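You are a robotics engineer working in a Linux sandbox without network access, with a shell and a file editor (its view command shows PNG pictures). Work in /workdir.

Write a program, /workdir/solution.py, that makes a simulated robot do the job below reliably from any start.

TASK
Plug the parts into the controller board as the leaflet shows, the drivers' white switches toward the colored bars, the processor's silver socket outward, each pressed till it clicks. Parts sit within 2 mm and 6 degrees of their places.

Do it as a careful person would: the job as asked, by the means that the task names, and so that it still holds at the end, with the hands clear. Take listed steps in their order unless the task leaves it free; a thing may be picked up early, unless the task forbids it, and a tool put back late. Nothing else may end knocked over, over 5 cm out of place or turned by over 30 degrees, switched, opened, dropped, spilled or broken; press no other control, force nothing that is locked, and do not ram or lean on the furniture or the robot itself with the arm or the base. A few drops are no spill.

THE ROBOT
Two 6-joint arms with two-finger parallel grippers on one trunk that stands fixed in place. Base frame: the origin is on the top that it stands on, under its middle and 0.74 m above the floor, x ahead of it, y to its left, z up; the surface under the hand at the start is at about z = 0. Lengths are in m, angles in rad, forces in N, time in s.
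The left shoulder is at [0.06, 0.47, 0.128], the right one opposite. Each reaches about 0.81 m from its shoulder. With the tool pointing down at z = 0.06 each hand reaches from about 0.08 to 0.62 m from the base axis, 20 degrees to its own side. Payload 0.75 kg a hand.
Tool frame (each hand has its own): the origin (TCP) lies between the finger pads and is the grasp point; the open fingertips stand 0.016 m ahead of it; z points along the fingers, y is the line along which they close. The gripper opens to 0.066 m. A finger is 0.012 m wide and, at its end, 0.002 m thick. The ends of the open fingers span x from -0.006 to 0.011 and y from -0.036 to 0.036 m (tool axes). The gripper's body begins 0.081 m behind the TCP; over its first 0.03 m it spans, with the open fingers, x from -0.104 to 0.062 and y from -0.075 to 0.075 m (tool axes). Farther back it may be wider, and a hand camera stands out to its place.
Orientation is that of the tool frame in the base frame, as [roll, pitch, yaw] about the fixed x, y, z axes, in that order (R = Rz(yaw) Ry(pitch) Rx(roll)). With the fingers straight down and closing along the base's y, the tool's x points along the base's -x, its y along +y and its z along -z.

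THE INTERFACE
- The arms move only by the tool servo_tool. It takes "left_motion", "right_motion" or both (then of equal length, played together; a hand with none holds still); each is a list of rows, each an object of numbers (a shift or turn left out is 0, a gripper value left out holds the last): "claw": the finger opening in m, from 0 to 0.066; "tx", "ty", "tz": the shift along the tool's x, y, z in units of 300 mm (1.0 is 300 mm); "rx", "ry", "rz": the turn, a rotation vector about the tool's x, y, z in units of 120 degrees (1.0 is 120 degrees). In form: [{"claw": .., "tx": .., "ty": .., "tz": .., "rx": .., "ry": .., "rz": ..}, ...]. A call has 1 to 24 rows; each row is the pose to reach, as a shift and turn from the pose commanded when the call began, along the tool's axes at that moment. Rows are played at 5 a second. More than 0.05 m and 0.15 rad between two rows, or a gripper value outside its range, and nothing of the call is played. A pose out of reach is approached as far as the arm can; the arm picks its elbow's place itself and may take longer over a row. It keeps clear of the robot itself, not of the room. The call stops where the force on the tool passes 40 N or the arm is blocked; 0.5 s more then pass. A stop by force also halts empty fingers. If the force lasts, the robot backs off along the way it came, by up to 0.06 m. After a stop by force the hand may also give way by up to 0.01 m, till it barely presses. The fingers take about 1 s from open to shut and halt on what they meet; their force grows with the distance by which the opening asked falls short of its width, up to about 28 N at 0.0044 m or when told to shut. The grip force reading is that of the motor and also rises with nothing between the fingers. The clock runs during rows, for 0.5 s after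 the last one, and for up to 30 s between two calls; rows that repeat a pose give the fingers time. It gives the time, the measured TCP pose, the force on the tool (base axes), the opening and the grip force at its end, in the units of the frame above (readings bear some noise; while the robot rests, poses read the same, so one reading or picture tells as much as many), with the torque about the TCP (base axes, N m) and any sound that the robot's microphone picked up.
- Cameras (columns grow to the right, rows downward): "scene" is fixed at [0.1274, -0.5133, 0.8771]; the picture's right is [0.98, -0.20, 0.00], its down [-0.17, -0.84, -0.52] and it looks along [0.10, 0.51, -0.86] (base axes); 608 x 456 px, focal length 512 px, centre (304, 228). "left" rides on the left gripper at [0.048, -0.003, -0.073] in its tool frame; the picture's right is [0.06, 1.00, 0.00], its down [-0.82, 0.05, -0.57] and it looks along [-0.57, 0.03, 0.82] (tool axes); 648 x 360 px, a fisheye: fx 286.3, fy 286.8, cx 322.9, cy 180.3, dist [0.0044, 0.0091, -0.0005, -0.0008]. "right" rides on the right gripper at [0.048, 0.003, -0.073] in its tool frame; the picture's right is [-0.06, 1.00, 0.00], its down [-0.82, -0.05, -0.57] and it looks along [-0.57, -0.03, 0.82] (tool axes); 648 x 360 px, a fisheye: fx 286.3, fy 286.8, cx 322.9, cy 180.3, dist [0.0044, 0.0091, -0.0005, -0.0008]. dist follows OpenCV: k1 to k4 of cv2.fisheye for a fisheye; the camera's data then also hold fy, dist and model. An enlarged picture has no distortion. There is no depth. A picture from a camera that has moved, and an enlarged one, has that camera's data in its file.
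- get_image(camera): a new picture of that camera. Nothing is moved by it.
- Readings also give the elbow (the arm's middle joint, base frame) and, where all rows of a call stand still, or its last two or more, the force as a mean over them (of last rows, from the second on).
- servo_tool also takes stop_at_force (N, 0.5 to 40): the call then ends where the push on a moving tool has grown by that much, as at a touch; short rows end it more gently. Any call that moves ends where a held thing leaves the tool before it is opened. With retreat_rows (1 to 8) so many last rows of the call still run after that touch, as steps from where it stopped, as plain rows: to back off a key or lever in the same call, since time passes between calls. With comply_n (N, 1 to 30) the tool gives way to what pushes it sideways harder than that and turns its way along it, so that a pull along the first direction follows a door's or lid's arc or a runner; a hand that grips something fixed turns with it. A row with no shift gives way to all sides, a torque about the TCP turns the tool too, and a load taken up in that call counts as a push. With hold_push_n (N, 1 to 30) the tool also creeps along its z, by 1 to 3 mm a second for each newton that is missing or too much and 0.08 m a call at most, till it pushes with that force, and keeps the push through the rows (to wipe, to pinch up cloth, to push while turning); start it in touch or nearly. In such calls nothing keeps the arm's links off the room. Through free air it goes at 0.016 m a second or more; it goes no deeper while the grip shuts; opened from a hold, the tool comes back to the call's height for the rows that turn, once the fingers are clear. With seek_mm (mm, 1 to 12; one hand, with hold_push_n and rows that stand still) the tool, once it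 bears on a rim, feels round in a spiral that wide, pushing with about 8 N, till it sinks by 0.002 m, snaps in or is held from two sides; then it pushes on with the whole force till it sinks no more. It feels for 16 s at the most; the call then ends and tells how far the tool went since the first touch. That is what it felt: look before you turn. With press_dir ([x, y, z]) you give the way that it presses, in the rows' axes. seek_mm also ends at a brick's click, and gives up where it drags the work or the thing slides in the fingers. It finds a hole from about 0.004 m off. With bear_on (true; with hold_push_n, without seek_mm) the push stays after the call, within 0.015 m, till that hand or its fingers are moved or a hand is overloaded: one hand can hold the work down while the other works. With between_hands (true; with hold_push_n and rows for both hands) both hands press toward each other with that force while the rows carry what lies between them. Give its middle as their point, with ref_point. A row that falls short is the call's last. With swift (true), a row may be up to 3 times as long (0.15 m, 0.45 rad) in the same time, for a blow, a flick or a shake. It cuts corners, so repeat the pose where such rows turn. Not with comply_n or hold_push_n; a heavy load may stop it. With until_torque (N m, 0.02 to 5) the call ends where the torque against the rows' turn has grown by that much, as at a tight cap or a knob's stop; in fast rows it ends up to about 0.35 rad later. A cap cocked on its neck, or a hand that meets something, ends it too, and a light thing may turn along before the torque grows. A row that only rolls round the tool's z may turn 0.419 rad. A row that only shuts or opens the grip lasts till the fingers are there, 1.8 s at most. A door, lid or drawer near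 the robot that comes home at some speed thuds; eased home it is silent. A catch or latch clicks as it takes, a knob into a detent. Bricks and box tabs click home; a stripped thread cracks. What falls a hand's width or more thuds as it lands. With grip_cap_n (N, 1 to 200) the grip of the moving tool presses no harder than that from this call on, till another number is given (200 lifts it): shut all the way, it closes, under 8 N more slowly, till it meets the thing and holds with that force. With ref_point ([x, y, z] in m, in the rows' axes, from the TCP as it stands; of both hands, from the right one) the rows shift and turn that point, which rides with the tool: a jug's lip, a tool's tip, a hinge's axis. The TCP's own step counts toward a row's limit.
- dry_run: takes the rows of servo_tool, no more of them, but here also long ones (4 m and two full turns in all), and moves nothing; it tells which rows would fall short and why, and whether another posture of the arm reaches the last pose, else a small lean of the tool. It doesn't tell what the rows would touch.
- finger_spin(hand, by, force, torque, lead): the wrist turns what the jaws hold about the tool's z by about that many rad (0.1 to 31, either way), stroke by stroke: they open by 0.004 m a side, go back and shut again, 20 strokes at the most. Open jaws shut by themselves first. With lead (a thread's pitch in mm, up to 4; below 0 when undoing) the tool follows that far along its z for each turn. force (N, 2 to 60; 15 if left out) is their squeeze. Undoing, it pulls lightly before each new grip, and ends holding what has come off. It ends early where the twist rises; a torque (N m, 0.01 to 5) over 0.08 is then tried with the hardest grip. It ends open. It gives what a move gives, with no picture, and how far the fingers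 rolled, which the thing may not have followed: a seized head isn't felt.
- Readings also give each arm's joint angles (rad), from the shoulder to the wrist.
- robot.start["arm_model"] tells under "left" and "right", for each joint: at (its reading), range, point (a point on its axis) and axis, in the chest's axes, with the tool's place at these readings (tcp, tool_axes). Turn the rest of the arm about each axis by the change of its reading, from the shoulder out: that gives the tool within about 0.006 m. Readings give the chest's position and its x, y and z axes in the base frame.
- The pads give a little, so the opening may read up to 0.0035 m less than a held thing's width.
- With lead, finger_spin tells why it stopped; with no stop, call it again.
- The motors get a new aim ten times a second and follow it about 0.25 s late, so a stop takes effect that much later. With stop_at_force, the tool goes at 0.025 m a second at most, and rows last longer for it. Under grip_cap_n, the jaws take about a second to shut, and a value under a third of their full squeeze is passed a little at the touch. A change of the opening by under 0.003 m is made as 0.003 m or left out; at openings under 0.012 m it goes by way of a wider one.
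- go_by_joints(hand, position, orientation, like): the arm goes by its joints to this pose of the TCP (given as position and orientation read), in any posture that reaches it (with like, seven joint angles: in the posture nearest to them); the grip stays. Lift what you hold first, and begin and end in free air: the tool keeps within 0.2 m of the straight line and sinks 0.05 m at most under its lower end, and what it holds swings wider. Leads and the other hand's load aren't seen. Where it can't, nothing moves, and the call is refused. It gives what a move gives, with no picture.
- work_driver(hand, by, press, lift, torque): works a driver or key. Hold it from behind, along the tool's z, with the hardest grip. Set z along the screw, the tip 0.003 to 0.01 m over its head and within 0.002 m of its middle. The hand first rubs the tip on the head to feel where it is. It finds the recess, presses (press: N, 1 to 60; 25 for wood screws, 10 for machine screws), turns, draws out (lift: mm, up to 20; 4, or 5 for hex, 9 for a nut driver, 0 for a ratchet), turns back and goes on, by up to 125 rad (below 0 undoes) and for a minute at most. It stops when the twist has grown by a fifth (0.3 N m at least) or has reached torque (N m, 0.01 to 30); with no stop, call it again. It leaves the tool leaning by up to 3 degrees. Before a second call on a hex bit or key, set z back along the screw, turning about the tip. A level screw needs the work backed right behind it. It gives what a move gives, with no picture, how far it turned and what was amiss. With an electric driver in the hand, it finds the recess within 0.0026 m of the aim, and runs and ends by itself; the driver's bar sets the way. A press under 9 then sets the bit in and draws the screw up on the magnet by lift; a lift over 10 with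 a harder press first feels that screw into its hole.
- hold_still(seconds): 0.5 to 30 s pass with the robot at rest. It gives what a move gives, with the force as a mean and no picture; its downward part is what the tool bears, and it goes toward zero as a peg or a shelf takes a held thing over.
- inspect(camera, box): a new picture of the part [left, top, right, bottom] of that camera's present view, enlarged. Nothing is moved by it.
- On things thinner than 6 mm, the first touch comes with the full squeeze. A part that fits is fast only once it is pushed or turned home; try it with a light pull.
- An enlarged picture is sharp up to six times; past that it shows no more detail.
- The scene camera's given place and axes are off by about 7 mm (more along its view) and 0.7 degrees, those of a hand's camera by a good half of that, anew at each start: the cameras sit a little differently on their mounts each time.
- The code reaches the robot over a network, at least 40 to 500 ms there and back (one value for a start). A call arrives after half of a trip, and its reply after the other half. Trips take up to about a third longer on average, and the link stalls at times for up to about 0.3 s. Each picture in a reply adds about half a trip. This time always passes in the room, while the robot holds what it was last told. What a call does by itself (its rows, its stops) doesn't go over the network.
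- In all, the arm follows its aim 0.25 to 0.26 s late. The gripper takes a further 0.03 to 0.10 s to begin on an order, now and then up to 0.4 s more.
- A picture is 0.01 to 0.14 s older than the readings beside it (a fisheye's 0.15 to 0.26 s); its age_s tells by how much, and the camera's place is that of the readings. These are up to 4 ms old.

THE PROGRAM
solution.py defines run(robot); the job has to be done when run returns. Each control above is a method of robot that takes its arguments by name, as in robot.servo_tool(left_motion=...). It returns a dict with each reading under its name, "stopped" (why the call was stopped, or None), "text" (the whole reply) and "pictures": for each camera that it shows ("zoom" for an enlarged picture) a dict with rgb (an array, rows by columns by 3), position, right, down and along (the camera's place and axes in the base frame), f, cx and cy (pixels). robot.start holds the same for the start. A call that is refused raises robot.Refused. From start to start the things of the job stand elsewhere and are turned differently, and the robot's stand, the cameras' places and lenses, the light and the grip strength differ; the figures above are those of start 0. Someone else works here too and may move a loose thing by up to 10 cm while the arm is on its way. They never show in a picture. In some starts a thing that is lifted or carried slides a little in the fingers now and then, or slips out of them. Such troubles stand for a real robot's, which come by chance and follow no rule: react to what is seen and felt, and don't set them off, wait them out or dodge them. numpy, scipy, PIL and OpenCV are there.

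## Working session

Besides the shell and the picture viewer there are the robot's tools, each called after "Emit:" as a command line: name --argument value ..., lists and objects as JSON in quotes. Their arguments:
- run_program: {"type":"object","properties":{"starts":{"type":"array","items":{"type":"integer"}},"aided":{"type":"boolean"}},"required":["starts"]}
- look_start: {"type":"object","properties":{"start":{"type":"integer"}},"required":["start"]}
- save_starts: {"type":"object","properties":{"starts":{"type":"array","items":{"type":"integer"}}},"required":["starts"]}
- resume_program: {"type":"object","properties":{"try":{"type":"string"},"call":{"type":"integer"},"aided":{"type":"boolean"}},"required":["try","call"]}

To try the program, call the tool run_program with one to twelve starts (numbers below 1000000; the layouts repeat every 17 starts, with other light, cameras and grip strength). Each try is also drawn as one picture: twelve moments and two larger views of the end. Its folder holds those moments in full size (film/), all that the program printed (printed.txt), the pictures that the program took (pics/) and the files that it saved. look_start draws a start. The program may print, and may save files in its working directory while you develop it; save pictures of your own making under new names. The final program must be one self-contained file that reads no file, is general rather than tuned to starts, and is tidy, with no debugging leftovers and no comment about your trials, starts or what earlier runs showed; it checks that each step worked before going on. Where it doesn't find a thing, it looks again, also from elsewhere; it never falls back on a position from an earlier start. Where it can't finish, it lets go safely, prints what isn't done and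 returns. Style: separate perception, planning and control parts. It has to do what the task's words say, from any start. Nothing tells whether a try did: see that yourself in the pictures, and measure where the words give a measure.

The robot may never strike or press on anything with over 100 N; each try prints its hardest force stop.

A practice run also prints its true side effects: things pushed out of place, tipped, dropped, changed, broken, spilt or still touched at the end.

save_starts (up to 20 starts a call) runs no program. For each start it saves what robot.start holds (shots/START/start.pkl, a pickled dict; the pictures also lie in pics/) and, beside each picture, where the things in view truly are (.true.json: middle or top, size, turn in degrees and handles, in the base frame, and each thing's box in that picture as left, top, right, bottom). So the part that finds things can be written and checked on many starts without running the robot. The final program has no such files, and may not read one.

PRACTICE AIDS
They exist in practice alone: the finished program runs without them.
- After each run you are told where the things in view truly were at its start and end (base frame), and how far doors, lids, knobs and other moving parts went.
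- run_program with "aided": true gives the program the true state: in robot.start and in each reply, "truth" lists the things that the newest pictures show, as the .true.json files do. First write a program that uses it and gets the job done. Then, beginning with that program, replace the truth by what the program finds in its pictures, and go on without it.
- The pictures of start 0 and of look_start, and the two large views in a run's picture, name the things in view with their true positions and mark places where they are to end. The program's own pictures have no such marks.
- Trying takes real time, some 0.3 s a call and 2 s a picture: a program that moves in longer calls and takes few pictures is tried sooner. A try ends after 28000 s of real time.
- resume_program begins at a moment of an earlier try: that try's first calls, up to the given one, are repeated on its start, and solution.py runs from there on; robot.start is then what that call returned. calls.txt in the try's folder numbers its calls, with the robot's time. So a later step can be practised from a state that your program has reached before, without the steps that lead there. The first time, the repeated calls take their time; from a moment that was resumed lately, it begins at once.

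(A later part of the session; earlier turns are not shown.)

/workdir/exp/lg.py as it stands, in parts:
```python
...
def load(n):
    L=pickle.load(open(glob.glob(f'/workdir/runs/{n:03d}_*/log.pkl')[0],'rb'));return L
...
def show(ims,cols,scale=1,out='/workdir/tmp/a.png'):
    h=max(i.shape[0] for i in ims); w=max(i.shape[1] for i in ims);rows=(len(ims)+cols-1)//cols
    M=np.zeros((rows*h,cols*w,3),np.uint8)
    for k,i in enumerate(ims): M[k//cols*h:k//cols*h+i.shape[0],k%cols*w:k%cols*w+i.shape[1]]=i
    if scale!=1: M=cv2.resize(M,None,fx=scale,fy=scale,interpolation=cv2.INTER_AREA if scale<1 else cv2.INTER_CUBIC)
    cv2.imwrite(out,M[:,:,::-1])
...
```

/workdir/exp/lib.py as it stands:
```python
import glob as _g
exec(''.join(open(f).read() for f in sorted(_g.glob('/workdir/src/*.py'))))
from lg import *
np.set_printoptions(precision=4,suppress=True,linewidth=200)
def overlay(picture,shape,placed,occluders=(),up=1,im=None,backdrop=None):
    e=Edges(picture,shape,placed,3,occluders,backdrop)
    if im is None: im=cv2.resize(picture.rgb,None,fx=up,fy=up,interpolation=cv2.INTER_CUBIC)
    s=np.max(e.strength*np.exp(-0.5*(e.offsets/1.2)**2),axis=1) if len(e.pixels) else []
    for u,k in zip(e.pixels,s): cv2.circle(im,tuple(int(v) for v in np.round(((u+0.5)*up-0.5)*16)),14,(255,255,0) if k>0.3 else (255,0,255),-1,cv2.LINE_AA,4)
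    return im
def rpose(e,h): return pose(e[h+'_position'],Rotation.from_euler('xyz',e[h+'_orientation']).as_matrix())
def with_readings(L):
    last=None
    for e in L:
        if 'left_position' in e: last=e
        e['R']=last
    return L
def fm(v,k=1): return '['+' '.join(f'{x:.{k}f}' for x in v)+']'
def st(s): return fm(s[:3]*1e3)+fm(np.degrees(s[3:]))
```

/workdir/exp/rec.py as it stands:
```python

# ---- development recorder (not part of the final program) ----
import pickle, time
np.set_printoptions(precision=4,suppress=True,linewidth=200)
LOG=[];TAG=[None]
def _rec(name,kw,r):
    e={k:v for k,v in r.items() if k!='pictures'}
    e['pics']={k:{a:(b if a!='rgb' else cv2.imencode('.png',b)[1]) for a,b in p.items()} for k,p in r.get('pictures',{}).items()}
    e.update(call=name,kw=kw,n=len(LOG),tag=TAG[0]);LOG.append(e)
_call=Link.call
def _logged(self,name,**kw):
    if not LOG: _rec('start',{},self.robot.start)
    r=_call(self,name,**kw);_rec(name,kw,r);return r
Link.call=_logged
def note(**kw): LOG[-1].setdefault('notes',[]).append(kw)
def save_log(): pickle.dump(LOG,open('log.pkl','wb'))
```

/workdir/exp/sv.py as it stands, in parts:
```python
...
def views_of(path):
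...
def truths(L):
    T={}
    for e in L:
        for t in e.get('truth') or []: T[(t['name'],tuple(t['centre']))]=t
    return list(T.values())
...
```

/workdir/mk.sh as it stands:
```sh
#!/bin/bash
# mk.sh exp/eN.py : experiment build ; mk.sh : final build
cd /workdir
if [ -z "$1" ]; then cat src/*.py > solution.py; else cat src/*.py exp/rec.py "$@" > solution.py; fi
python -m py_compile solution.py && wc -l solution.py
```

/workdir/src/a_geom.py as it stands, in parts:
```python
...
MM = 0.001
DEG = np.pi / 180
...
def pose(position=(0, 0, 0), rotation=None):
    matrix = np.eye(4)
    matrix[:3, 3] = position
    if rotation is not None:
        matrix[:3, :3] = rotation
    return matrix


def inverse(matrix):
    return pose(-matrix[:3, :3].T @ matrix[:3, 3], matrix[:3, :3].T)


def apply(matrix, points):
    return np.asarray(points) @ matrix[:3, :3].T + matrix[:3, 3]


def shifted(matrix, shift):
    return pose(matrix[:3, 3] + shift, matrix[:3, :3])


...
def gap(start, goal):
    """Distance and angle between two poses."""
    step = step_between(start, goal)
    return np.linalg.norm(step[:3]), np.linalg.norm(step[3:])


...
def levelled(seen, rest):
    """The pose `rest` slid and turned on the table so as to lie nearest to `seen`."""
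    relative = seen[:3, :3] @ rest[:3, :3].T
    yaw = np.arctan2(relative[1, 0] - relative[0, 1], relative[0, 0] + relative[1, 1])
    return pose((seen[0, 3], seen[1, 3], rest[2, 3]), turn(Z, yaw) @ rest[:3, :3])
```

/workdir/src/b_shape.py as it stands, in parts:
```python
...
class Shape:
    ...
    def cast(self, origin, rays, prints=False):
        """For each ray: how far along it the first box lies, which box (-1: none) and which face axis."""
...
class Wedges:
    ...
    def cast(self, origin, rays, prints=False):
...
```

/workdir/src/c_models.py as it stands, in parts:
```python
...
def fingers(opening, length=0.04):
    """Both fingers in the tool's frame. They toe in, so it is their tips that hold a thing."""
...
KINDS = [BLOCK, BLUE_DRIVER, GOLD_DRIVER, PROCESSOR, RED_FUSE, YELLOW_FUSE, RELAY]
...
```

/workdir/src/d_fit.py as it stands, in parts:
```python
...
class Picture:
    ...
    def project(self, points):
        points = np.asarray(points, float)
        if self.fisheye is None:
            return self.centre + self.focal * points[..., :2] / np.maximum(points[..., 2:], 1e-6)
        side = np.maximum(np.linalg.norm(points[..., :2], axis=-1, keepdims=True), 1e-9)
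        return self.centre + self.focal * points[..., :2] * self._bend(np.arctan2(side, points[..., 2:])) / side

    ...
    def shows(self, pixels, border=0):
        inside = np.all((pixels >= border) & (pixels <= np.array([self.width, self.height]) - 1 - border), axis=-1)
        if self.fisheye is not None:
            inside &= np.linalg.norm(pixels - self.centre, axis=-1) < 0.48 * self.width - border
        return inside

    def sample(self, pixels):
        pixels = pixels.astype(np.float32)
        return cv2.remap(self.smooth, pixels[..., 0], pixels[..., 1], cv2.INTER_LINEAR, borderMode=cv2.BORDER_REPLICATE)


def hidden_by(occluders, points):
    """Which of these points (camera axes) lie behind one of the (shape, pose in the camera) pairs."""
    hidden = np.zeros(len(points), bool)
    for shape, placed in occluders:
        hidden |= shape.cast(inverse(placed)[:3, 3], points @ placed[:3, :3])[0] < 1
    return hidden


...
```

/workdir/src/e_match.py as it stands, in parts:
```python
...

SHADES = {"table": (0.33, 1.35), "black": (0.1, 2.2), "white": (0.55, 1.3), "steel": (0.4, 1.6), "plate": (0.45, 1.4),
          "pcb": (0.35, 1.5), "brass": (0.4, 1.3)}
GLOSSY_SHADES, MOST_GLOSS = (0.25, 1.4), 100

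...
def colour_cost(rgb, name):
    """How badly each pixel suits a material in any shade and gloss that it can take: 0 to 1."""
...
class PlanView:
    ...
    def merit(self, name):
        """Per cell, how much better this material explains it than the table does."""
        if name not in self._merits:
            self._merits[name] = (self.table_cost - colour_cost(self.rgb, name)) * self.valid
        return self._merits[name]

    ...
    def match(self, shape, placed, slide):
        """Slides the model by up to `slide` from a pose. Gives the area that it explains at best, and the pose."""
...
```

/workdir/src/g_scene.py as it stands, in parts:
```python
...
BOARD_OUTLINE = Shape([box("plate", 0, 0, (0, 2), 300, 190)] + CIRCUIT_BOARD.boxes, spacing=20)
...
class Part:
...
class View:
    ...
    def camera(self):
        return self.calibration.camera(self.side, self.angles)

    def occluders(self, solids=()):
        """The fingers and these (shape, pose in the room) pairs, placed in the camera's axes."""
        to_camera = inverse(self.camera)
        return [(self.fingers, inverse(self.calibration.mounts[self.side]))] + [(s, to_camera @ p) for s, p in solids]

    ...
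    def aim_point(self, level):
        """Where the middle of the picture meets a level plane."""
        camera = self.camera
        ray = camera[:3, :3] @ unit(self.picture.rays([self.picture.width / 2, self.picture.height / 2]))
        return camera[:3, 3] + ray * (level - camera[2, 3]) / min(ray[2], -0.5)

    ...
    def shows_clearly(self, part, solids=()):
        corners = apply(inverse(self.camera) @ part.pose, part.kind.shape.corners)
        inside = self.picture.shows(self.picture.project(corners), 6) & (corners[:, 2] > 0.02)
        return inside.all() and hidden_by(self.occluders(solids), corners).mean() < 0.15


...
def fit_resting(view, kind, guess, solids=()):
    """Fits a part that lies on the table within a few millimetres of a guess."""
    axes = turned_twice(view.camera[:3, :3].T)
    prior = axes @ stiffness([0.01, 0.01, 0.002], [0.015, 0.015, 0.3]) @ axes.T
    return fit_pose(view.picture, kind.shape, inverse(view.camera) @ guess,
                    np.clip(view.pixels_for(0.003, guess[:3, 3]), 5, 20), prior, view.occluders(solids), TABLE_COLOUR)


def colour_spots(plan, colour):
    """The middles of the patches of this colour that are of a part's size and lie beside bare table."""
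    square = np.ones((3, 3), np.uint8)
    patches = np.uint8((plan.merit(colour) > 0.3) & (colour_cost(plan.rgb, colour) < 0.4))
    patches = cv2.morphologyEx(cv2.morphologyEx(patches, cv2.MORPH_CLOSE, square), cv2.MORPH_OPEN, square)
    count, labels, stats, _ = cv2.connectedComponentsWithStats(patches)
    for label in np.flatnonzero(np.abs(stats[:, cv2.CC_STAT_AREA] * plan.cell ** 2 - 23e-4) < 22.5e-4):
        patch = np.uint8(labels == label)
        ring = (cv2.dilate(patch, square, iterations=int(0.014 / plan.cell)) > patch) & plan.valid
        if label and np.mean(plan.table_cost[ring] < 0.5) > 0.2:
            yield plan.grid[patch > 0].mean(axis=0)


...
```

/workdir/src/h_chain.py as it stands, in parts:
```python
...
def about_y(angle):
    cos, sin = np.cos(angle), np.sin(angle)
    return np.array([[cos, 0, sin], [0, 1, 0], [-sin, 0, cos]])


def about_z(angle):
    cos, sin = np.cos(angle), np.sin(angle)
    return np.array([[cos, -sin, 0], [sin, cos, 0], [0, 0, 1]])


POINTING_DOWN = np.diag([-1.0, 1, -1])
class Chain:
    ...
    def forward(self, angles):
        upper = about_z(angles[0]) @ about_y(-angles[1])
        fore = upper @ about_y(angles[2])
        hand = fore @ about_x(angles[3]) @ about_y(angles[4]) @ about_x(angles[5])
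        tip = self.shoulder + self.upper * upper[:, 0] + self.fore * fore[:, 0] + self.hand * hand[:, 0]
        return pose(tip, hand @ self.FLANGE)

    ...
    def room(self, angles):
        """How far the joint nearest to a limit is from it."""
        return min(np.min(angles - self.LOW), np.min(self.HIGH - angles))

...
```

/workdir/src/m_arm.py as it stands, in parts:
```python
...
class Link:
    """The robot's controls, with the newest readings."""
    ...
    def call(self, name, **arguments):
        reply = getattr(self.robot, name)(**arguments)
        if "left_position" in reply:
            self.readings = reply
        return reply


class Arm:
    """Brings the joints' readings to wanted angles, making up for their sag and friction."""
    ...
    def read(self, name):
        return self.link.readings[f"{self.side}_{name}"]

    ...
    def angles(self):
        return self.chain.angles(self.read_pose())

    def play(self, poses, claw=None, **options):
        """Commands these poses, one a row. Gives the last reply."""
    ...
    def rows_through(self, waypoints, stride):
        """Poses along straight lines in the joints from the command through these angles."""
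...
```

View /workdir/tmp/a.png

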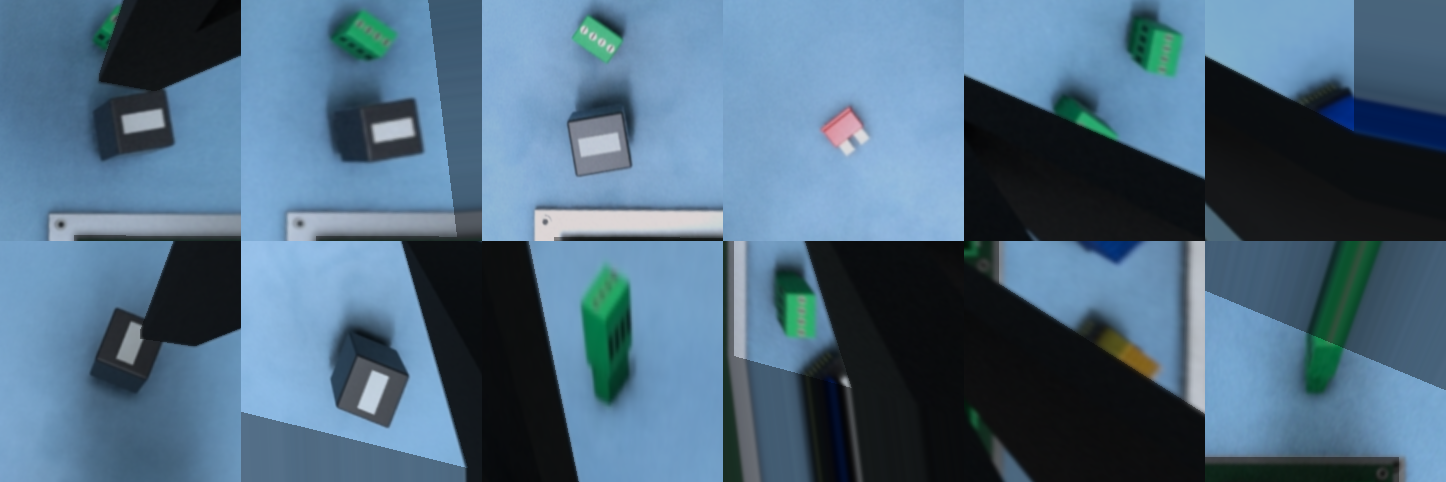

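```bash
cd /workdir; python - <<'E'
s=open('src/e_match.py').read()
s=s.replace('"black": (0.1, 2.2)','"black": (0.1, 3.2)').replace('(0.25, 1.4), 100','(0.25, 1.4), 140')
open('src/e_match.py','w').write(s)
s=open('src/g_scene.py').read()
old=s[s.index('def colour_spots'):]
s=s.replace(old,'''def spots(plan, marked):
    """The middles of the marked patches that are of a part's size and lie beside bare table."""
    square = np.ones((3, 3), np.uint8)
    patches = cv2.morphologyEx(cv2.morphologyEx(np.uint8(marked), cv2.MORPH_CLOSE, square), cv2.MORPH_OPEN, square)
    _, labels, stats, _ = cv2.connectedComponentsWithStats(patches)
    areas = stats[:, cv2.CC_STAT_AREA] * (plan.cell / MM) ** 2
    for label in np.flatnonzero((areas > 50) & (areas < 4500)):
        patch = np.uint8(labels == label)
        ring = (cv2.dilate(patch, square, iterations=int(0.014 / plan.cell)) > patch) & plan.valid
        if label and np.sum(plan.table_cost[ring] < 0.5) > 0.25 * ring.sum():
            yield plan.grid[patch > 0].mean(axis=0)


def identify(view, spot, kinds, solids, any_way_up=False):
    """The part that best explains the picture at a spot, or None."""
    plan = view.plan(spot, 0.08, 0.00125, solids)
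    matches = []
    for kind in kinds:
        for rest in kind.rests if any_way_up else [kind.usual_rest]:
            half_turn = kind.symmetric and abs(rest[2, 2]) > 0.99
            for yaw in np.arange(0, 180 if half_turn else 360, 12) * DEG:
                placed = pose(rotation=about_z(yaw)) @ rest
                placed = shifted(placed, (spot - apply(placed, kind.shape.middle)) * (1, 1, 0))
                matches.append((*plan.match(kind.shape, placed, 0.02), kind, rest))
    matches.sort(key=lambda match: -match[0])
    tried, parts = [], []
    for area, placed, kind, rest in matches:
        if area < 0.6 * matches[0][0] or area <= 0 or len(tried) == (10 if any_way_up else 5):
            break
        if not any(kind is other.kind and gap(placed, other.pose)[1] < 15 * DEG for other in tried):
            tried.append(Part(kind, placed))
            fit = fit_resting(view, kind, placed, solids)
            parts.append(Part(kind, levelled(view.camera @ fit.pose, rest), fit.support))
    best = max(parts, key=lambda part: part.support, default=None)
    return best if best and best.support > 0.55 and view.shows_clearly(best, solids) else None


def find_parts(view, solids):
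    """The loose parts that a picture shows clearly around these known things."""
    plan = view.plan(view.aim_point(0.008), min(0.3, 1.3 * view.camera[2, 3]), 0.002, solids)
    searches = [(plan.merit(colour) > 0.35, [kind for kind in KINDS if kind.colour == colour])
                for colour in dict.fromkeys(kind.colour for kind in KINDS)]
    found = []
    for marked, kinds in searches + [((plan.table_cost > 0.55) & plan.valid, KINDS)]:
        for spot in spots(plan, marked):
            known = list(solids) + [part.solid for part in found]
            if not hidden_by(view.occluders(known), apply(inverse(view.camera), [spot])).any():
                part = identify(view, spot, kinds, known)
                found += [part] if part else []
    return found
''')
open('src/g_scene.py','w').write(s)
E
cd exp; python sv2.py 0 4 5 > /workdir/tmp/o1.txt & python sv2.py 9 14 15 > /workdir/tmp/o2.txt; wait; cat /workdir/tmp/o[12].txt
```

```text
start 0 16 best 0.80 0.76 0.72 0.83 0.76 0.86 0.84 0.69 0.78 0.73 0.66 0.88 0.76 0.89 0.93 0.88 37s
  low [] missed ['0:blue driver[0.18 0.04]', '0:gold driver[0.52 0.06]', '2:gold driver[0.42 0.33]']
  false []
start 4 16 best 0.80 0.75 0.86 0.75 0.85 0.77 0.78 0.77 0.78 0.73 0.00 0.87 0.76 0.83 0.95 0.81 45s
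  low [0.55] missed ['2:blue driver[0.27 0.25]', '4:gold driver[0.31 0.38]', '5:gold driver[0.31 0.38]']
  false ['4:blue driver[0.30 0.38]0.63', '5:blue driver[0.30 0.38]0.67']
start 5 16 best 0.82 0.77 0.85 0.86 0.58 0.84 0.78 0.92 0.86 0.85 0.82 0.79 0.81 0.97 0.90 0.92 49s
  low [0.58] missed ['3:gold driver[0.26 0.20]', '7:blue driver[0.52 0.03]', '9:terminal block[0.56 -0.36]', '9:terminal block[0.29 -0.32]']
  false ['3:blue driver[0.26 0.20]0.61']
start 9 16 best 0.63 0.81 0.76 0.91 0.87 0.89 0.82 0.87 0.91 0.67 0.74 0.87 0.00 0.87 0.76 0.96 49s
  low [0.6] missed ['6:blue driver[0.49 0.28]', '9:terminal block[0.48 -0.20]']
  false ['2:red fuse[0.28 0.28]0.57']
start 14 16 best 0.66 0.84 0.75 0.92 0.83 0.70 0.83 0.81 0.79 0.79 0.73 0.88 0.77 0.82 0.94 0.92 43s
  low [] missed ['1:red fuse[0.26 -0.09]', '2:blue driver[0.32 0.29]', '3:gold driver[0.22 0.17]']
  false ['3:blue driver[0.22 0.17]0.57']
start 15 16 best 0.59 0.88 0.82 0.83 0.85 0.76 0.81 0.64 0.82 0.74 0.00 0.79 0.87 0.85 0.88 0.95 50s
  low [0.59, 0.57] missed ['4:gold driver[0.19 0.37]', '7:blue driver[0.47 0.04]']
  false ['4:blue driver[0.19 0.37]0.61']
```

```bash
cd /workdir; cat > exp/v6.py <<'E'
from sv import *
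L,C,V=views_of('/workdir/runs/012_start0/log.pkl');v=V[0];M=C.stated_mounts['left'];ch=C.chains['left'];p=v.picture
P=np.array([(x,y,0) for x in np.arange(0.04,0.661,0.02) for y in np.arange(0,0.521,0.02) if np.hypot(x,y)>0.07 and np.hypot(x-0.04,y-0.47)>0.13 and not (x>0.58 and y<0.2)])
cor=np.array([(a,b,c) for a in(-.035,.035) for b in(-.035,.035) for c in(0,.025)])
F=[(fingers(0.066,0.075),inverse(M))]
def cover(T):
    cam=T@M;pts=apply(inverse(cam),(P[:,None]+cor).reshape(-1,3));ok=p.shows(p.project(pts),4)&~hidden_by(F,pts)
    d=P-cam[:3,3];return ok.reshape(len(P),8).all(1)&(np.hypot(d[:,0],d[:,1])<-d[:,2]*1.0)
def tp(x,y,z,yaw,back): return pose([x,y,z],about_z(yaw*DEG)@about_y(back*DEG)@POINTING_DOWN)
cands=[]
for x in np.arange(0.14,0.43,0.04):
  for y in np.arange(0.06,0.47,0.04):
    for yaw in(-90,-45,0,45,90):
      for b in(-30,-20,-10,0,10,20):
        T=tp(x,y,0.24,yaw,b);q=ch.angles(T)
        if ch.room(q)>0.25 and np.hypot(x,y)>0.2 and np.hypot(x-0.06,y-0.47)>0.22: cands.append(((round(x,2),round(y,2),yaw,b),cover(T)))
A=np.array([c for _,c in cands]).astype(np.float32);print(A.shape)
rng=np.random.default_rng(0)
for n in(4,5,6):
    best=None
    for r in range(30):
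        S=list(rng.integers(len(A),size=n))
        for it in range(4):
            for k in range(n):
                o=A[[s for i,s in enumerate(S) if i!=k]].sum(0);S[k]=int(np.argmax(A@((o==0)+0.1*(o==1))))
        o=A[S].sum(0);sc=((o>0).mean(),(o>1).mean())
        if best is None or sc[0]+.1*sc[1]>best[0][0]+.1*best[0][1]: best=(sc,S)
    print(n,np.round(best[0],3),[tuple(map(float,cands[s][0])) for s in best[1]])
E
cd exp; python v6.py
```

```text
(1671, 761)
4 [0.824 0.085] [(0.22, 0.14, 0.0, 20.0), (0.26, 0.34, -90.0, 20.0), (0.42, 0.18, 90.0, 20.0), (0.42, 0.42, -45.0, 0.0)]
5 [0.934 0.137] [(0.22, 0.14, 0.0, 20.0), (0.26, 0.3, 90.0, 0.0), (0.34, 0.06, 0.0, 0.0), (0.42, 0.42, 0.0, 0.0), (0.42, 0.26, 0.0, -10.0)]
6 [0.975 0.279] [(0.42, 0.26, 0.0, -10.0), (0.42, 0.42, 0.0, 0.0), (0.34, 0.06, 0.0, 0.0), (0.26, 0.3, 90.0, -10.0), (0.18, 0.18, 90.0, 20.0), (0.22, 0.22, 0.0, 20.0)]
```

```bash
cd /workdir; python - <<'E'
s=open('src/g_scene.py').read()
old=s[s.index('def identify'):]
s=s.replace(old,'''def has_its_colour(view, part, solids):
    """Whether the picture has the part's telling colour where the part should show it."""
    shape, placed = part.kind.shape, inverse(view.camera) @ part.pose
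    corners = view.picture.project(apply(placed, shape.corners))
    pixels = np.stack(np.meshgrid(*np.linspace(corners.min(axis=0), corners.max(axis=0), 30).T), axis=-1).reshape(-1, 2)
    rays = view.picture.rays(pixels)
    reach, which, _ = shape.cast(inverse(placed)[:3, 3], rays @ placed[:3, :3], prints=True)
    telling = np.array([b[2] == part.kind.colour for b in shape.boxes] + [False])[which] & view.picture.shows(pixels)
    telling[telling] = ~hidden_by(view.occluders(solids), rays[telling] * reach[telling, None])
    if telling.sum() < 10:
        return True
    rgb = view.picture.sample(pixels[None, telling])[0] * view.gain
    costs = {name: colour_cost(rgb, name).mean() for name in ("table", "green", "blue", "gold", "red")}
    return colour_cost(rgb, part.kind.colour).mean() <= min(costs.values()) + 0.05


def confirm(view, kind, guess, rest, solids):
    """The part as it lies on the table near a guess, if the picture bears it out; else None."""
    fit = fit_resting(view, kind, guess, solids)
    part = Part(kind, levelled(view.camera @ fit.pose, rest), fit.support)
    return part if fit.support > 0.5 and has_its_colour(view, part, solids) else None


def identify(view, spot, solids, any_way_up=False):
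    """The part that best explains the picture at a spot, or None."""
    plan = view.plan(spot, 0.08, 0.0016, solids)
    matches = []
    for kind in KINDS:
        if np.sum(plan.merit(kind.colour) > 0.3) * plan.cell ** 2 < 30 * MM ** 2:
            continue
        for rest in kind.rests if any_way_up else [kind.usual_rest]:
            half_turn = kind.symmetric and abs(rest[2, 2]) > 0.99
            for yaw in np.arange(0, 180 if half_turn else 360, 15) * DEG:
                placed = pose(rotation=about_z(yaw)) @ rest
                placed = shifted(placed, (spot - apply(placed, kind.shape.middle)) * (1, 1, 0))
                area, placed = plan.match(kind.shape, placed, 0.02)
                if area > 40 * MM ** 2 and covers(view, (kind.shape, placed), spot):
                    matches.append((area, Part(kind, placed), rest))
    matches.sort(key=lambda match: -match[0])
    tried, parts = [], []
    for area, guess, rest in matches:
        if area < 0.55 * matches[0][0] or len(tried) == (12 if any_way_up else 6):
            break
        if not any(guess.kind is other.kind and gap(guess.pose, other.pose)[1] < 20 * DEG for other in tried):
            tried.append(guess)
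            parts.append(confirm(view, guess.kind, guess.pose, rest, solids))
    best = max(filter(None, parts), key=lambda part: part.support, default=None)
    return best if best and best.support > 0.55 and view.shows_clearly(best, solids) else None


def covers(view, solid, spot):
    """Whether a thing's outline in the picture holds a point."""
    shape, placed = solid
    eye = apply(inverse(placed), view.camera[:3, 3])
    ray = apply(inverse(placed), spot) - eye
    ends = (np.array([shape.corners.min(axis=0) - MM, shape.corners.max(axis=0) + MM]) - eye) / ray
    return ends.min(axis=0).max() < ends.max(axis=0).min()


def find_parts(view, solids, any_way_up=False):
    """The loose parts that a picture shows clearly around these known things."""
    plan = view.plan(view.aim_point(0.008), min(0.3, 1.3 * view.camera[2, 3]), 0.002, solids)
    marks = [(plan.table_cost > 0.55) & plan.valid] + [plan.merit(kind.colour) > 0.35 for kind in KINDS]
    found, tried = [], []
    for spot in (spot for marked in marks for spot in spots(plan, marked)):
        known = list(solids) + [part.solid for part in found]
        if all(np.linalg.norm(spot - other) > 0.008 for other in tried) and not any(covers(view, s, spot) for s in known):
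            tried.append(spot)
            found += filter(None, [identify(view, spot, known, any_way_up)])
    return found


class Ground:
    """What the pictures have shown of the table top: where it is bare, and where something else is."""

    MIDDLE, HALF_SIZE, CELL = np.array([0.36, 0, 0]), 0.722, 0.004

    def __init__(self):
        self.bare = self.seen = False

    def add(self, view, solids):
        plan = view.plan(self.MIDDLE, self.HALF_SIZE, self.CELL, solids)
        steep = np.linalg.norm((plan.grid - plan.eye)[..., :2], axis=-1) < 1.6 * plan.eye[2]
        self.grid = plan.grid
        self.bare = self.bare | (plan.valid & steep & (plan.table_cost < 0.4))
        self.seen = self.seen | (plan.valid & steep)
''')
open('src/g_scene.py','w').write(s)
E
cat > exp/v7.py <<'E'
from sv import *
ims=[]
for s in map(int,sys.argv[1:]):
    L,C,V=views_of(f'/workdir/runs/012_start{s}/log.pkl');G=Ground()
    for v in V: G.add(v,[(BOARD_OUTLINE,C.board)])
    im=np.zeros(G.bare.shape+(3,),np.uint8);im[G.seen]=(255,80,80);im[G.bare]=(150,190,230)
    for t in truths(L):
        c=np.round((np.array(t['centre'][:2])-G.grid[0,0,:2])/G.CELL).astype(int);cv2.circle(im,tuple(map(int,c)),1,(0,0,0),-1)
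    ims.append(im[::-1,60:310].transpose(1,0,2)[::-1])
show(ims,3,1.35)
E
rm -f tmp/a.png; cd exp; python v7.py 0 4 5 9 14 15; python sv2.py 0 4 5 > /workdir/tmp/o1.txt & python sv2.py 9 14 15 > /workdir/tmp/o2.txt; wait; cat /workdir/tmp/o[12].txt
```

```text
start 0 16 best 0.79 0.75 0.72 0.82 0.76 0.86 0.84 0.68 0.78 0.72 0.61 0.88 0.76 0.90 0.94 0.88 25s
  low [] missed ['0:blue driver[0.18 0.04]', '0:gold driver[0.52 0.06]', '2:gold driver[0.42 0.33]']
  false []
start 4 16 best 0.81 0.75 0.89 0.75 0.85 0.77 0.78 0.77 0.80 0.73 0.78 0.87 0.76 0.85 0.95 0.81 36s
  low [0.55] missed ['2:blue driver[0.27 0.25]']
  false []
start 5 16 best 0.82 0.77 0.85 0.80 0.58 0.84 0.76 0.92 0.86 0.85 0.81 0.80 0.79 0.97 0.90 0.92 37s
  low [0.58] missed ['7:blue driver[0.52 0.03]', '9:terminal block[0.56 -0.36]', '9:terminal block[0.29 -0.32]']
  false []
start 9 16 best 0.63 0.80 0.76 0.92 0.87 0.89 0.81 0.87 0.89 0.66 0.68 0.85 0.00 0.86 0.75 0.96 36s
  low [0.6] missed ['6:blue driver[0.49 0.28]', '9:terminal block[0.48 -0.20]', '13:relay[0.33 -0.13]']
  false ['2:red fuse[0.28 0.28]0.60']
start 14 16 best 0.67 0.84 0.69 0.90 0.82 0.70 0.82 0.81 0.79 0.79 0.75 0.88 0.76 0.81 0.94 0.92 32s
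  low [] missed ['1:red fuse[0.26 -0.09]', '2:blue driver[0.32 0.29]']
  false ['2:red fuse[0.42 0.30]0.58']
start 15 16 best 0.58 0.87 0.83 0.83 0.85 0.74 0.81 0.66 0.83 0.75 0.77 0.79 0.86 0.85 0.88 0.95 36s
  low [0.58, 0.6] missed ['7:blue driver[0.47 0.04]']
  false []
```

View /workdir/tmp/a.png

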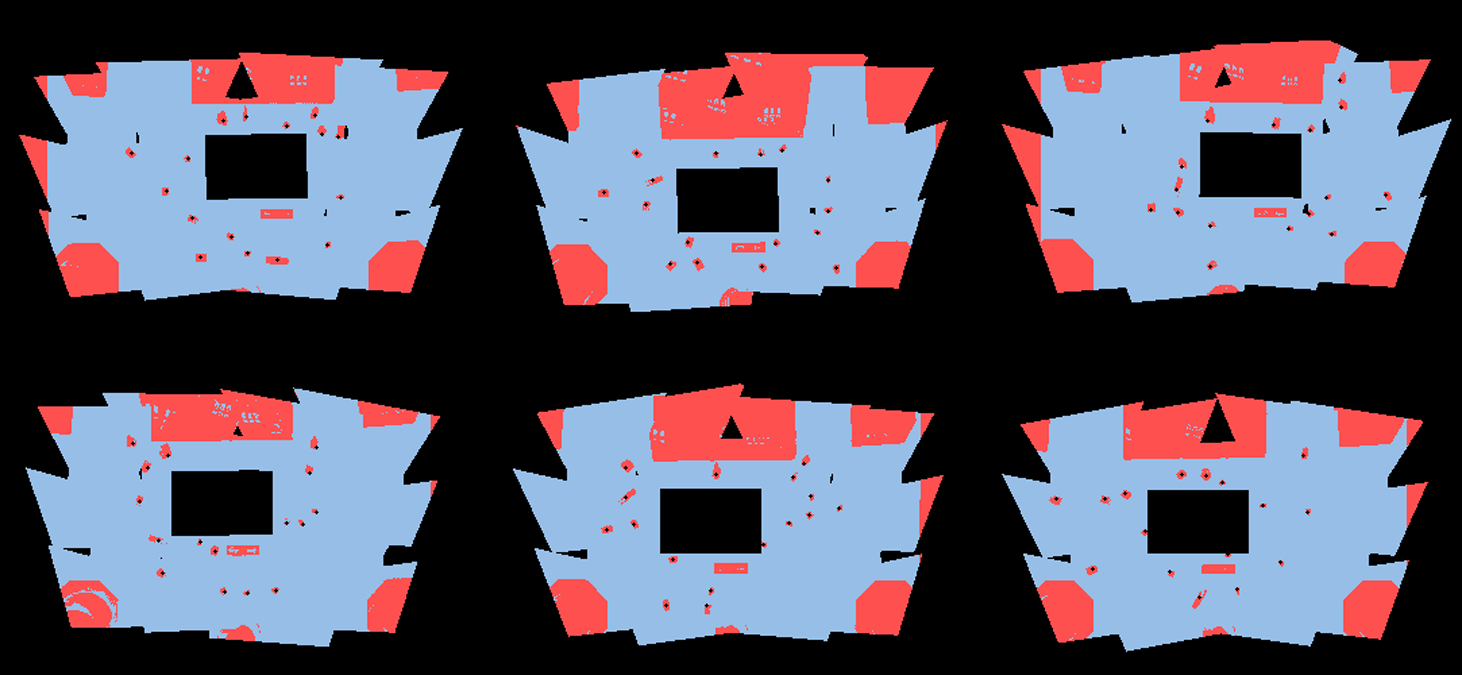

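```bash
cd /workdir
cat > exp/e9.py <<'E'
def run(robot):
    link=Link(robot);a=Arm(link,'left');rng=np.random.default_rng(0)
    def go(T,hold=4):
        ps=a.rows_through([a.chain.angles(T)],0.04);return a.play(ps+ps[-1:]*hold)
    def gj(T):
        r=link.call('go_by_joints',hand='left',position=T[:3,3].tolist(),orientation=Rotation.from_matrix(T[:3,:3]).as_euler('xyz').tolist(),like=list(a.read('joint angles')))
        a.command=T;return r
    def nt(what): note(what=what,lag=a.chain.angles(a.command)-a.angles(),q=a.angles(),t=link.readings['time_s'],raw=a.read('joint angles'))
    try:
        b=Arm(link,'right');ps=b.rows_through([b.chain.angles(pose([0.3,-0.45,0.2],POINTING_DOWN))],0.04);b.play(ps)
        T=pose([0.38,0.06,0.09],about_z(0.2)@POINTING_DOWN);go(T);nt('first');q0=a.chain.angles(T)
        for mode in('servo','gj','servo8','gj+hold'):
            for k in range(12):
                q=q0+np.array([0,0,0,*rng.normal(0,0.006,2),0]);G=a.chain.forward(q)
                if mode=='servo': a.play([G]*3)
                elif mode=='servo8': a.play([G]*10)
                else: gj(G)
                if mode=='gj+hold': link.call('hold_still',seconds=1)
                nt(mode)
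        for k in range(8): a.play([a.command]*3);nt('same')
        for k in range(4): link.call('hold_still',seconds=1);nt('hold')
    finally: save_log()
E
./mk.sh exp/e9.py
```

```text
1047 solution.py
```

Emit:
run_program --starts '[2]' --aided true

```text
start 2: the program ran to its end; ended at 107 s after 74 calls; force stops 0; side effects: none; picture: runs/013_start2/film.png
truly, at the start (base frame, m): blue stepper driver middle [0.475, 0.295, 0.014], turned -124.0 degrees; green terminal block middle [0.364, -0.186, 0.011], turned -124.0 degrees; blue stepper driver middle [0.545, 0.357, 0.014], turned -21.0 degrees; green terminal block middle [0.46, -0.085, 0.011], turned -120.0 degrees; blue stepper driver middle [0.098, 0.064, 0.014], turned -60.0 degrees; green terminal block middle [0.149, -0.206, 0.011], turned -41.0 degrees; gold stepper driver middle [0.408, 0.279, 0.011], turned -66.0 degrees; green terminal block middle [0.357, -0.231, 0.011], turned 98.0 degrees; gold stepper driver middle [0.341, 0.314, 0.011], turned -29.0 degrees; green terminal block middle [0.57, -0.257, 0.011], turned 159.0 degrees; gold stepper driver middle [0.198, 0.108, 0.011], turned -103.0 degrees; green terminal block middle [0.526, -0.265, 0.011], turned -119.0 degrees; red processor module middle [0.169, 0.293, 0.012], turned 88.0 degrees; black relay middle [0.267, -0.23, 0.018], turned 171.0 degrees; red fuse middle [0.129, -0.038, 0.002], turned 102.0 degrees; yellow fuse middle [0.23, 0.227, 0.002], turned 54.0 degrees
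truly, at the end (base frame, m): blue stepper driver middle [0.475, 0.295, 0.014], turned -124.0 degrees; green terminal block middle [0.364, -0.186, 0.011], turned -124.0 degrees; blue stepper driver middle [0.545, 0.357, 0.014], turned -21.0 degrees; green terminal block middle [0.46, -0.085, 0.011], turned -120.0 degrees; blue stepper driver middle [0.098, 0.064, 0.014], turned -60.0 degrees; green terminal block middle [0.149, -0.206, 0.011], turned -41.0 degrees; gold stepper driver middle [0.408, 0.279, 0.011], turned -66.0 degrees; green terminal block middle [0.357, -0.231, 0.011], turned 98.0 degrees; gold stepper driver middle [0.341, 0.314, 0.011], turned -29.0 degrees; green terminal block middle [0.57, -0.257, 0.011], turned 159.0 degrees; gold stepper driver middle [0.198, 0.108, 0.011], turned -103.0 degrees; green terminal block middle [0.526, -0.265, 0.011], turned -119.0 degrees; red processor module middle [0.169, 0.293, 0.012], turned 88.0 degrees; black relay middle [0.267, -0.23, 0.018], turned 171.0 degrees; red fuse middle [0.129, -0.038, 0.002], turned 102.0 degrees; yellow fuse middle [0.23, 0.227, 0.002], turned 54.0 degrees
```

```bash
cd /workdir/exp; cat > v8.py <<'E'
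from lib import *
L=load(13);t=0
for e in L:
    for n in e.get('notes',[]):
        print(f"{n['what']:8s} {n['t']-t:4.1f}",fm(n['lag']*1e3),fm((n['q']-q0)*1e3) if t else '',e['stopped'] or '');
        if not t: q0=n['q']
        t=n['t']
E
python v8.py
```

```text
first     6.4 [-1.4 1.6 -0.9 -9.4 -6.9 -4.3]  
servo     1.2 [-1.6 0.4 -2.7 -7.7 -5.3 -4.7] [0.2 1.2 1.8 -0.9 -2.3 0.4] 
servo     1.2 [-1.6 2.8 -0.4 -4.6 -3.7 -4.7] [0.2 -1.2 -0.5 -0.9 -2.5 0.3] 
servo     1.2 [-1.5 3.2 0.1 -11.7 -2.4 -4.6] [0.1 -1.6 -1.1 -0.9 -2.3 0.2] 
servo     1.2 [-1.1 3.3 0.0 -8.3 1.8 -4.9] [-0.3 -1.7 -1.0 6.8 -3.0 0.5] 
servo     1.2 [-1.6 3.4 2.3 -6.8 -7.0 -0.6] [0.2 -1.8 -3.2 -6.8 -7.5 -3.7] 
servo     1.2 [-1.3 3.5 2.0 -7.2 -0.6 -0.2] [-0.1 -1.8 -3.0 -5.9 -6.0 -4.1] 
servo     1.2 [-1.1 6.7 5.7 -12.0 -7.6 -0.9] [-0.3 -5.1 -6.7 -11.4 -0.6 -3.5] 
servo     1.2 [-1.4 6.7 6.0 -7.7 -4.3 -0.8] [0.0 -5.1 -7.0 -9.1 -7.0 -3.6] 
servo     1.2 [-0.8 6.9 4.7 -5.3 0.7 0.1] [-0.6 -5.3 -5.6 -7.3 -9.5 -4.5] 
servo     1.2 [-1.0 6.9 3.9 -9.6 -1.1 -0.5] [-0.4 -5.3 -4.8 2.7 0.5 -3.8] 
servo     1.2 [-1.0 7.0 3.4 -12.8 1.4 -0.5] [-0.4 -5.4 -4.4 2.7 -0.1 -3.8] 
servo     1.2 [-1.3 6.1 2.2 -13.3 -3.5 -1.3] [-0.1 -4.5 -3.1 -0.0 -1.3 -3.1] 
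gj        0.8 [-1.6 7.7 -2.0 2.0 -1.0 -0.5] [0.2 -6.1 1.0 -5.9 -5.3 -3.9] 
gj        0.8 [-1.0 10.6 -2.6 -2.9 -4.9 -0.7] [-0.3 -9.0 1.7 -10.9 -7.5 -3.6] 
gj        0.8 [-1.6 13.2 -8.2 0.2 3.9 -1.5] [0.2 -11.6 7.3 -12.3 -9.5 -2.8] 
gj        0.8 [-1.6 13.3 -8.4 -3.2 1.6 -1.5] [0.2 -11.7 7.5 -12.3 -9.8 -2.8] 
gj        0.8 [-1.0 13.3 -10.6 1.1 6.5 -0.8] [-0.4 -11.6 9.7 -11.4 -10.1 -3.5] 
gj        0.8 [-0.9 12.7 -11.6 3.3 5.8 -0.8] [-0.5 -11.1 10.7 -11.4 -10.5 -3.6] 
gj        0.8 [-1.2 12.4 -12.5 -1.5 2.1 -1.1] [-0.2 -10.8 11.5 -11.8 -9.8 -3.2] 
gj        0.8 [-1.4 13.2 -10.9 5.8 -0.5 -1.2] [-0.0 -11.6 10.0 -10.4 2.6 -3.1] 
gj        0.8 [-1.3 12.6 -11.9 0.4 2.2 -0.3] [-0.1 -11.0 10.9 -17.3 -0.0 -4.1] 
gj        0.9 [-0.7 13.2 -11.3 2.8 -1.4 -1.4] [-0.6 -11.6 10.3 -4.1 -0.8 -2.9] 
gj        0.8 [-0.9 14.6 -8.7 -1.8 -9.9 0.0] [-0.4 -13.0 7.8 -5.9 1.2 -4.4] 
gj        0.8 [-0.9 14.0 -9.8 5.3 4.2 -1.9] [-0.5 -12.4 8.8 -5.9 0.7 -2.4] 
servo8    2.6 [-0.9 14.8 -9.2 0.1 -0.4 -0.6] [-0.5 -13.2 8.2 1.4 1.4 -3.7] 
servo8    2.6 [-0.8 15.9 -7.3 -1.3 -4.3 -0.7] [-0.6 -14.3 6.4 -5.9 -9.9 -3.6] 
servo8    2.6 [-0.9 14.4 -10.4 2.4 2.3 -0.9] [-0.5 -12.8 9.5 -11.8 -5.2 -3.4] 
servo8    2.6 [-0.8 14.7 -9.9 -5.3 0.5 -0.8] [-0.6 -13.1 8.9 -11.8 -5.0 -3.6] 
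servo8    2.6 [-0.8 14.7 -9.9 5.0 2.3 -0.8] [-0.6 -13.1 8.9 -11.8 -5.0 -3.6] 
servo8    2.6 [-1.0 16.5 -5.9 -2.8 -8.9 -1.3] [-0.4 -14.9 5.0 -13.6 -2.0 -3.0] 
servo8    2.6 [-0.3 17.1 -3.6 0.8 -11.0 -0.4] [-1.1 -15.5 2.7 -12.7 -2.9 -3.9] 
servo8    2.6 [-0.3 17.1 -5.9 4.7 -0.2 -0.8] [-1.1 -15.5 4.9 -3.6 -9.6 -3.5] 
servo8    2.6 [-0.9 16.9 -7.2 -1.9 1.5 -1.7] [-0.5 -15.3 6.3 -5.4 -9.9 -2.6] 
servo8    2.6 [-0.5 18.1 -5.7 2.4 -2.3 -1.0] [-0.8 -16.5 4.8 -2.3 3.4 -3.4] 
servo8    2.6 [-0.1 18.2 -6.2 -3.3 -2.8 -0.3] [-1.3 -16.6 5.2 -2.3 -17.3 -4.0] 
servo8    2.6 [-0.6 17.0 -7.2 -1.3 -1.7 0.1] [-0.8 -15.4 6.3 -7.8 -1.0 -4.5] 
gj+hold   2.3 [0.1 17.5 -6.9 0.3 -6.2 -0.4] [-1.5 -15.9 5.9 -3.6 -4.4 -3.9] 
gj+hold   2.6 [0.0 18.2 -6.1 2.5 -7.0 -0.0] [-1.4 -16.5 5.1 -0.9 -7.8 -4.3] 
gj+hold   2.4 [0.4 17.8 -9.5 -3.7 2.0 0.8] [-1.8 -16.2 8.6 -9.6 -3.3 -5.1] 
gj+hold   2.4 [0.1 17.8 -10.3 0.5 2.5 0.3] [-1.5 -16.2 9.3 -9.6 2.6 -4.7] 
gj+hold   2.4 [-0.0 19.6 -6.3 1.8 -7.9 0.3] [-1.4 -18.0 5.4 -10.0 -2.7 -4.6] 
gj+hold   2.4 [-0.2 16.9 -11.0 2.5 -0.7 -0.5] [-1.2 -15.3 10.0 -14.1 -12.8 -3.8] 
gj+hold   2.4 [0.0 17.9 -9.0 -2.5 2.8 -0.5] [-1.4 -16.3 8.0 -14.6 -5.9 -3.9] 
gj+hold   2.4 [-0.1 19.1 -7.2 1.9 4.0 0.6] [-1.3 -17.5 6.3 -7.8 -3.1 -4.9] 
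gj+hold   2.4 [0.3 17.9 -9.5 -1.6 0.8 0.2] [-1.7 -16.3 8.6 -12.3 2.5 -4.5] 
gj+hold   2.4 [0.2 17.6 -10.1 1.2 0.3 0.0] [-1.6 -15.9 9.1 -12.3 2.2 -4.4] 
gj+hold   2.4 [-0.3 19.2 -7.6 0.8 -6.7 -0.4] [-1.1 -17.6 6.7 -12.7 -4.6 -3.9] 
gj+hold   2.5 [-0.7 17.7 -10.4 1.7 3.3 -0.3] [-0.7 -16.1 9.5 -9.6 -4.0 -4.1] 
same      1.2 [-0.3 19.2 -8.1 0.8 0.7 0.2] [-1.1 -17.6 7.1 -8.7 -1.4 -4.5] 
same      1.2 [-0.3 18.7 -9.3 0.8 1.5 0.2] [-1.1 -17.1 8.3 -8.7 -2.2 -4.6] 
same      1.2 [-0.3 18.7 -9.3 0.8 1.5 0.2] [-1.1 -17.1 8.3 -8.7 -2.2 -4.6] 
same      1.2 [-0.2 18.2 -10.5 0.8 2.2 0.3] [-1.2 -16.6 9.6 -8.7 -2.9 -4.6] 
same      1.2 [-0.2 18.2 -10.5 0.8 2.2 0.3] [-1.2 -16.6 9.6 -8.7 -2.9 -4.6] 
same      1.2 [-0.2 18.2 -10.5 0.8 2.2 0.3] [-1.2 -16.6 9.6 -8.7 -2.9 -4.6] 
same      1.2 [-0.2 17.7 -11.7 0.8 2.9 0.3] [-1.2 -16.1 10.8 -8.7 -3.6 -4.6] 
same      1.2 [-0.2 17.7 -11.7 0.8 2.9 0.3] [-1.2 -16.1 10.8 -8.7 -3.6 -4.6] 
hold      1.6 [-0.2 17.7 -11.7 0.8 2.9 0.3] [-1.2 -16.1 10.8 -8.7 -3.6 -4.6] 
hold      1.6 [-0.1 17.5 -12.2 0.8 3.1 0.4] [-1.3 -15.9 11.2 -8.7 -3.8 -4.8] 
hold      1.6 [-0.2 17.2 -12.9 0.8 3.6 0.3] [-1.2 -15.6 12.0 -8.7 -4.3 -4.7] 
hold      1.6 [-0.2 17.2 -12.9 0.8 3.6 0.3] [-1.2 -15.6 12.0 -8.7 -4.3 -4.7] 
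```

```bash
cd /workdir/exp; cat > v8.py <<'E'
from lib import *
L=load(13);k=0
for e in L:
    for n in e.get('notes',[]):
        raw=np.array(n['raw'])
        if not k: q0=n['q'];r0=raw;p0=np.array(e['left_position'])
        k+=1
        if k>24 and (k<40 or k>48): print(f"{n['what']:8s}",fm((n['q']-q0)*1e3),fm((raw-r0)*1e3,0),fm((np.array(e['left_position'])-p0)*1e3),e['left_orientation'],e['left_elbow'])
E
python v8.py
```

```text
gj       [-0.5 -12.4 8.8 -5.9 0.7 -2.4] [2 14 0 7 4 1 4] [-2.9 1.4 -9.0] [3.112, -0.011, -2.943] [0.2002, 0.2912, 0.333]
servo8   [-0.5 -13.2 8.2 1.4 1.4 -3.7] [2 14 0 7 -3 1 4] [-1.8 2.3 -9.2] [3.108, -0.005, -2.943] [0.2002, 0.2912, 0.333]
servo8   [-0.6 -14.3 6.4 -5.9 -9.9 -3.6] [2 16 0 7 4 -13 4] [-1.3 -0.7 -9.3] [3.122, -0.006, -2.942] [0.2002, 0.2912, 0.333]
servo8   [-0.5 -12.8 9.5 -11.8 -5.2 -3.4] [2 16 0 7 10 -4 4] [-3.2 -0.1 -9.4] [3.119, -0.014, -2.941] [0.2002, 0.2912, 0.333]
servo8   [-0.6 -13.1 8.9 -11.8 -5.0 -3.6] [2 16 0 5 10 -4 4] [-3.2 -0.2 -9.4] [3.119, -0.014, -2.941] [0.2002, 0.2912, 0.333]
servo8   [-0.6 -13.1 8.9 -11.8 -5.0 -3.6] [2 16 0 5 10 -2 4] [-3.2 -0.2 -9.4] [3.119, -0.014, -2.941] [0.2002, 0.2912, 0.333]
servo8   [-0.4 -14.9 5.0 -13.6 -2.0 -3.0] [2 16 0 3 10 -2 4] [-3.2 -0.6 -9.2] [3.119, -0.016, -2.941] [0.2002, 0.2912, 0.333]
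servo8   [-1.1 -15.5 2.7 -12.7 -2.9 -3.9] [2 17 0 2 10 -2 4] [-2.9 -1.3 -8.8] [3.121, -0.014, -2.941] [0.2002, 0.2912, 0.333]
servo8   [-1.1 -15.5 4.9 -3.6 -9.6 -3.5] [2 17 0 3 2 -9 4] [-1.0 -0.8 -9.5] [3.121, -0.004, -2.943] [0.2002, 0.2912, 0.333]
servo8   [-0.5 -15.3 6.3 -5.4 -9.9 -2.6] [2 17 0 5 2 -9 4] [-1.2 -0.6 -9.8] [3.121, -0.006, -2.943] [0.2002, 0.2912, 0.333]
servo8   [-0.8 -16.5 4.8 -2.3 3.4 -3.4] [2 17 0 5 0 3 4] [-2.3 1.5 -9.9] [3.108, -0.009, -2.943] [0.2002, 0.2912, 0.333]
servo8   [-1.3 -16.6 5.2 -2.3 -17.3 -4.0] [2 17 0 5 0 -18 4] [0.0 -1.8 -10.2] [3.126, 0.0, -2.943] [0.2002, 0.2912, 0.333]
servo8   [-0.8 -15.4 6.3 -7.8 -1.0 -4.5] [2 17 0 3 7 0 4] [-2.8 0.4 -9.8] [3.114, -0.012, -2.941] [0.2002, 0.2912, 0.333]
gj+hold  [-1.5 -15.9 5.9 -3.6 -4.4 -3.9] [2 17 0 3 4 -4 4] [-2.0 0.1 -10.0] [3.115, -0.007, -2.943] [0.2, 0.2911, 0.332]
gj+hold  [-1.4 -16.5 5.1 -0.9 -7.8 -4.3] [2 17 0 3 0 -7 4] [-1.0 -0.2 -10.1] [3.117, -0.003, -2.943] [0.2, 0.2911, 0.332]
gj+hold  [-0.7 -16.1 9.5 -9.6 -4.0 -4.1] [2 19 0 7 7 -2 4] [-3.2 0.4 -11.1] [3.114, -0.014, -2.941] [0.2, 0.2911, 0.332]
same     [-1.1 -17.6 7.1 -8.7 -1.4 -4.5] [2 19 0 7 7 -2 4] [-3.2 0.4 -11.2] [3.112, -0.014, -2.941] [0.2, 0.2911, 0.332]
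same     [-1.1 -17.1 8.3 -8.7 -2.2 -4.6] [2 19 0 7 7 -2 5] [-3.3 0.5 -11.3] [3.112, -0.014, -2.941] [0.2, 0.2911, 0.332]
same     [-1.1 -17.1 8.3 -8.7 -2.2 -4.6] [2 17 0 7 7 -2 5] [-3.3 0.5 -11.3] [3.112, -0.014, -2.941] [0.2, 0.2911, 0.332]
same     [-1.2 -16.6 9.6 -8.7 -2.9 -4.6] [2 17 0 7 7 -2 5] [-3.4 0.6 -11.4] [3.112, -0.014, -2.941] [0.2, 0.2911, 0.332]
same     [-1.2 -16.6 9.6 -8.7 -2.9 -4.6] [2 17 0 9 7 -2 5] [-3.4 0.6 -11.4] [3.112, -0.014, -2.941] [0.2, 0.2911, 0.332]
same     [-1.2 -16.6 9.6 -8.7 -2.9 -4.6] [2 17 0 9 7 -2 5] [-3.4 0.6 -11.4] [3.112, -0.014, -2.941] [0.2, 0.2911, 0.332]
same     [-1.2 -16.1 10.8 -8.7 -3.6 -4.6] [2 17 0 9 7 -2 5] [-3.5 0.7 -11.5] [3.112, -0.014, -2.941] [0.2, 0.2911, 0.332]
same     [-1.2 -16.1 10.8 -8.7 -3.6 -4.6] [2 17 0 9 7 -2 5] [-3.5 0.7 -11.5] [3.112, -0.014, -2.941] [0.2, 0.2911, 0.332]
hold     [-1.2 -16.1 10.8 -8.7 -3.6 -4.6] [2 17 0 9 7 -2 5] [-3.5 0.7 -11.5] [3.112, -0.014, -2.941] [0.2, 0.2911, 0.332]
hold     [-1.3 -15.9 11.2 -8.7 -3.8 -4.8] [2 17 0 9 7 -2 5] [-3.6 0.7 -11.5] [3.112, -0.014, -2.941] [0.2001, 0.2909, 0.3331]
hold     [-1.2 -15.6 12.0 -8.7 -4.3 -4.7] [2 17 0 9 7 -2 5] [-3.6 0.8 -11.6] [3.112, -0.014, -2.941] [0.2001, 0.2909, 0.3331]
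hold     [-1.2 -15.6 12.0 -8.7 -4.3 -4.7] [2 17 0 9 7 -2 5] [-3.6 0.8 -11.6] [3.112, -0.014, -2.941] [0.2001, 0.2909, 0.3331]
```

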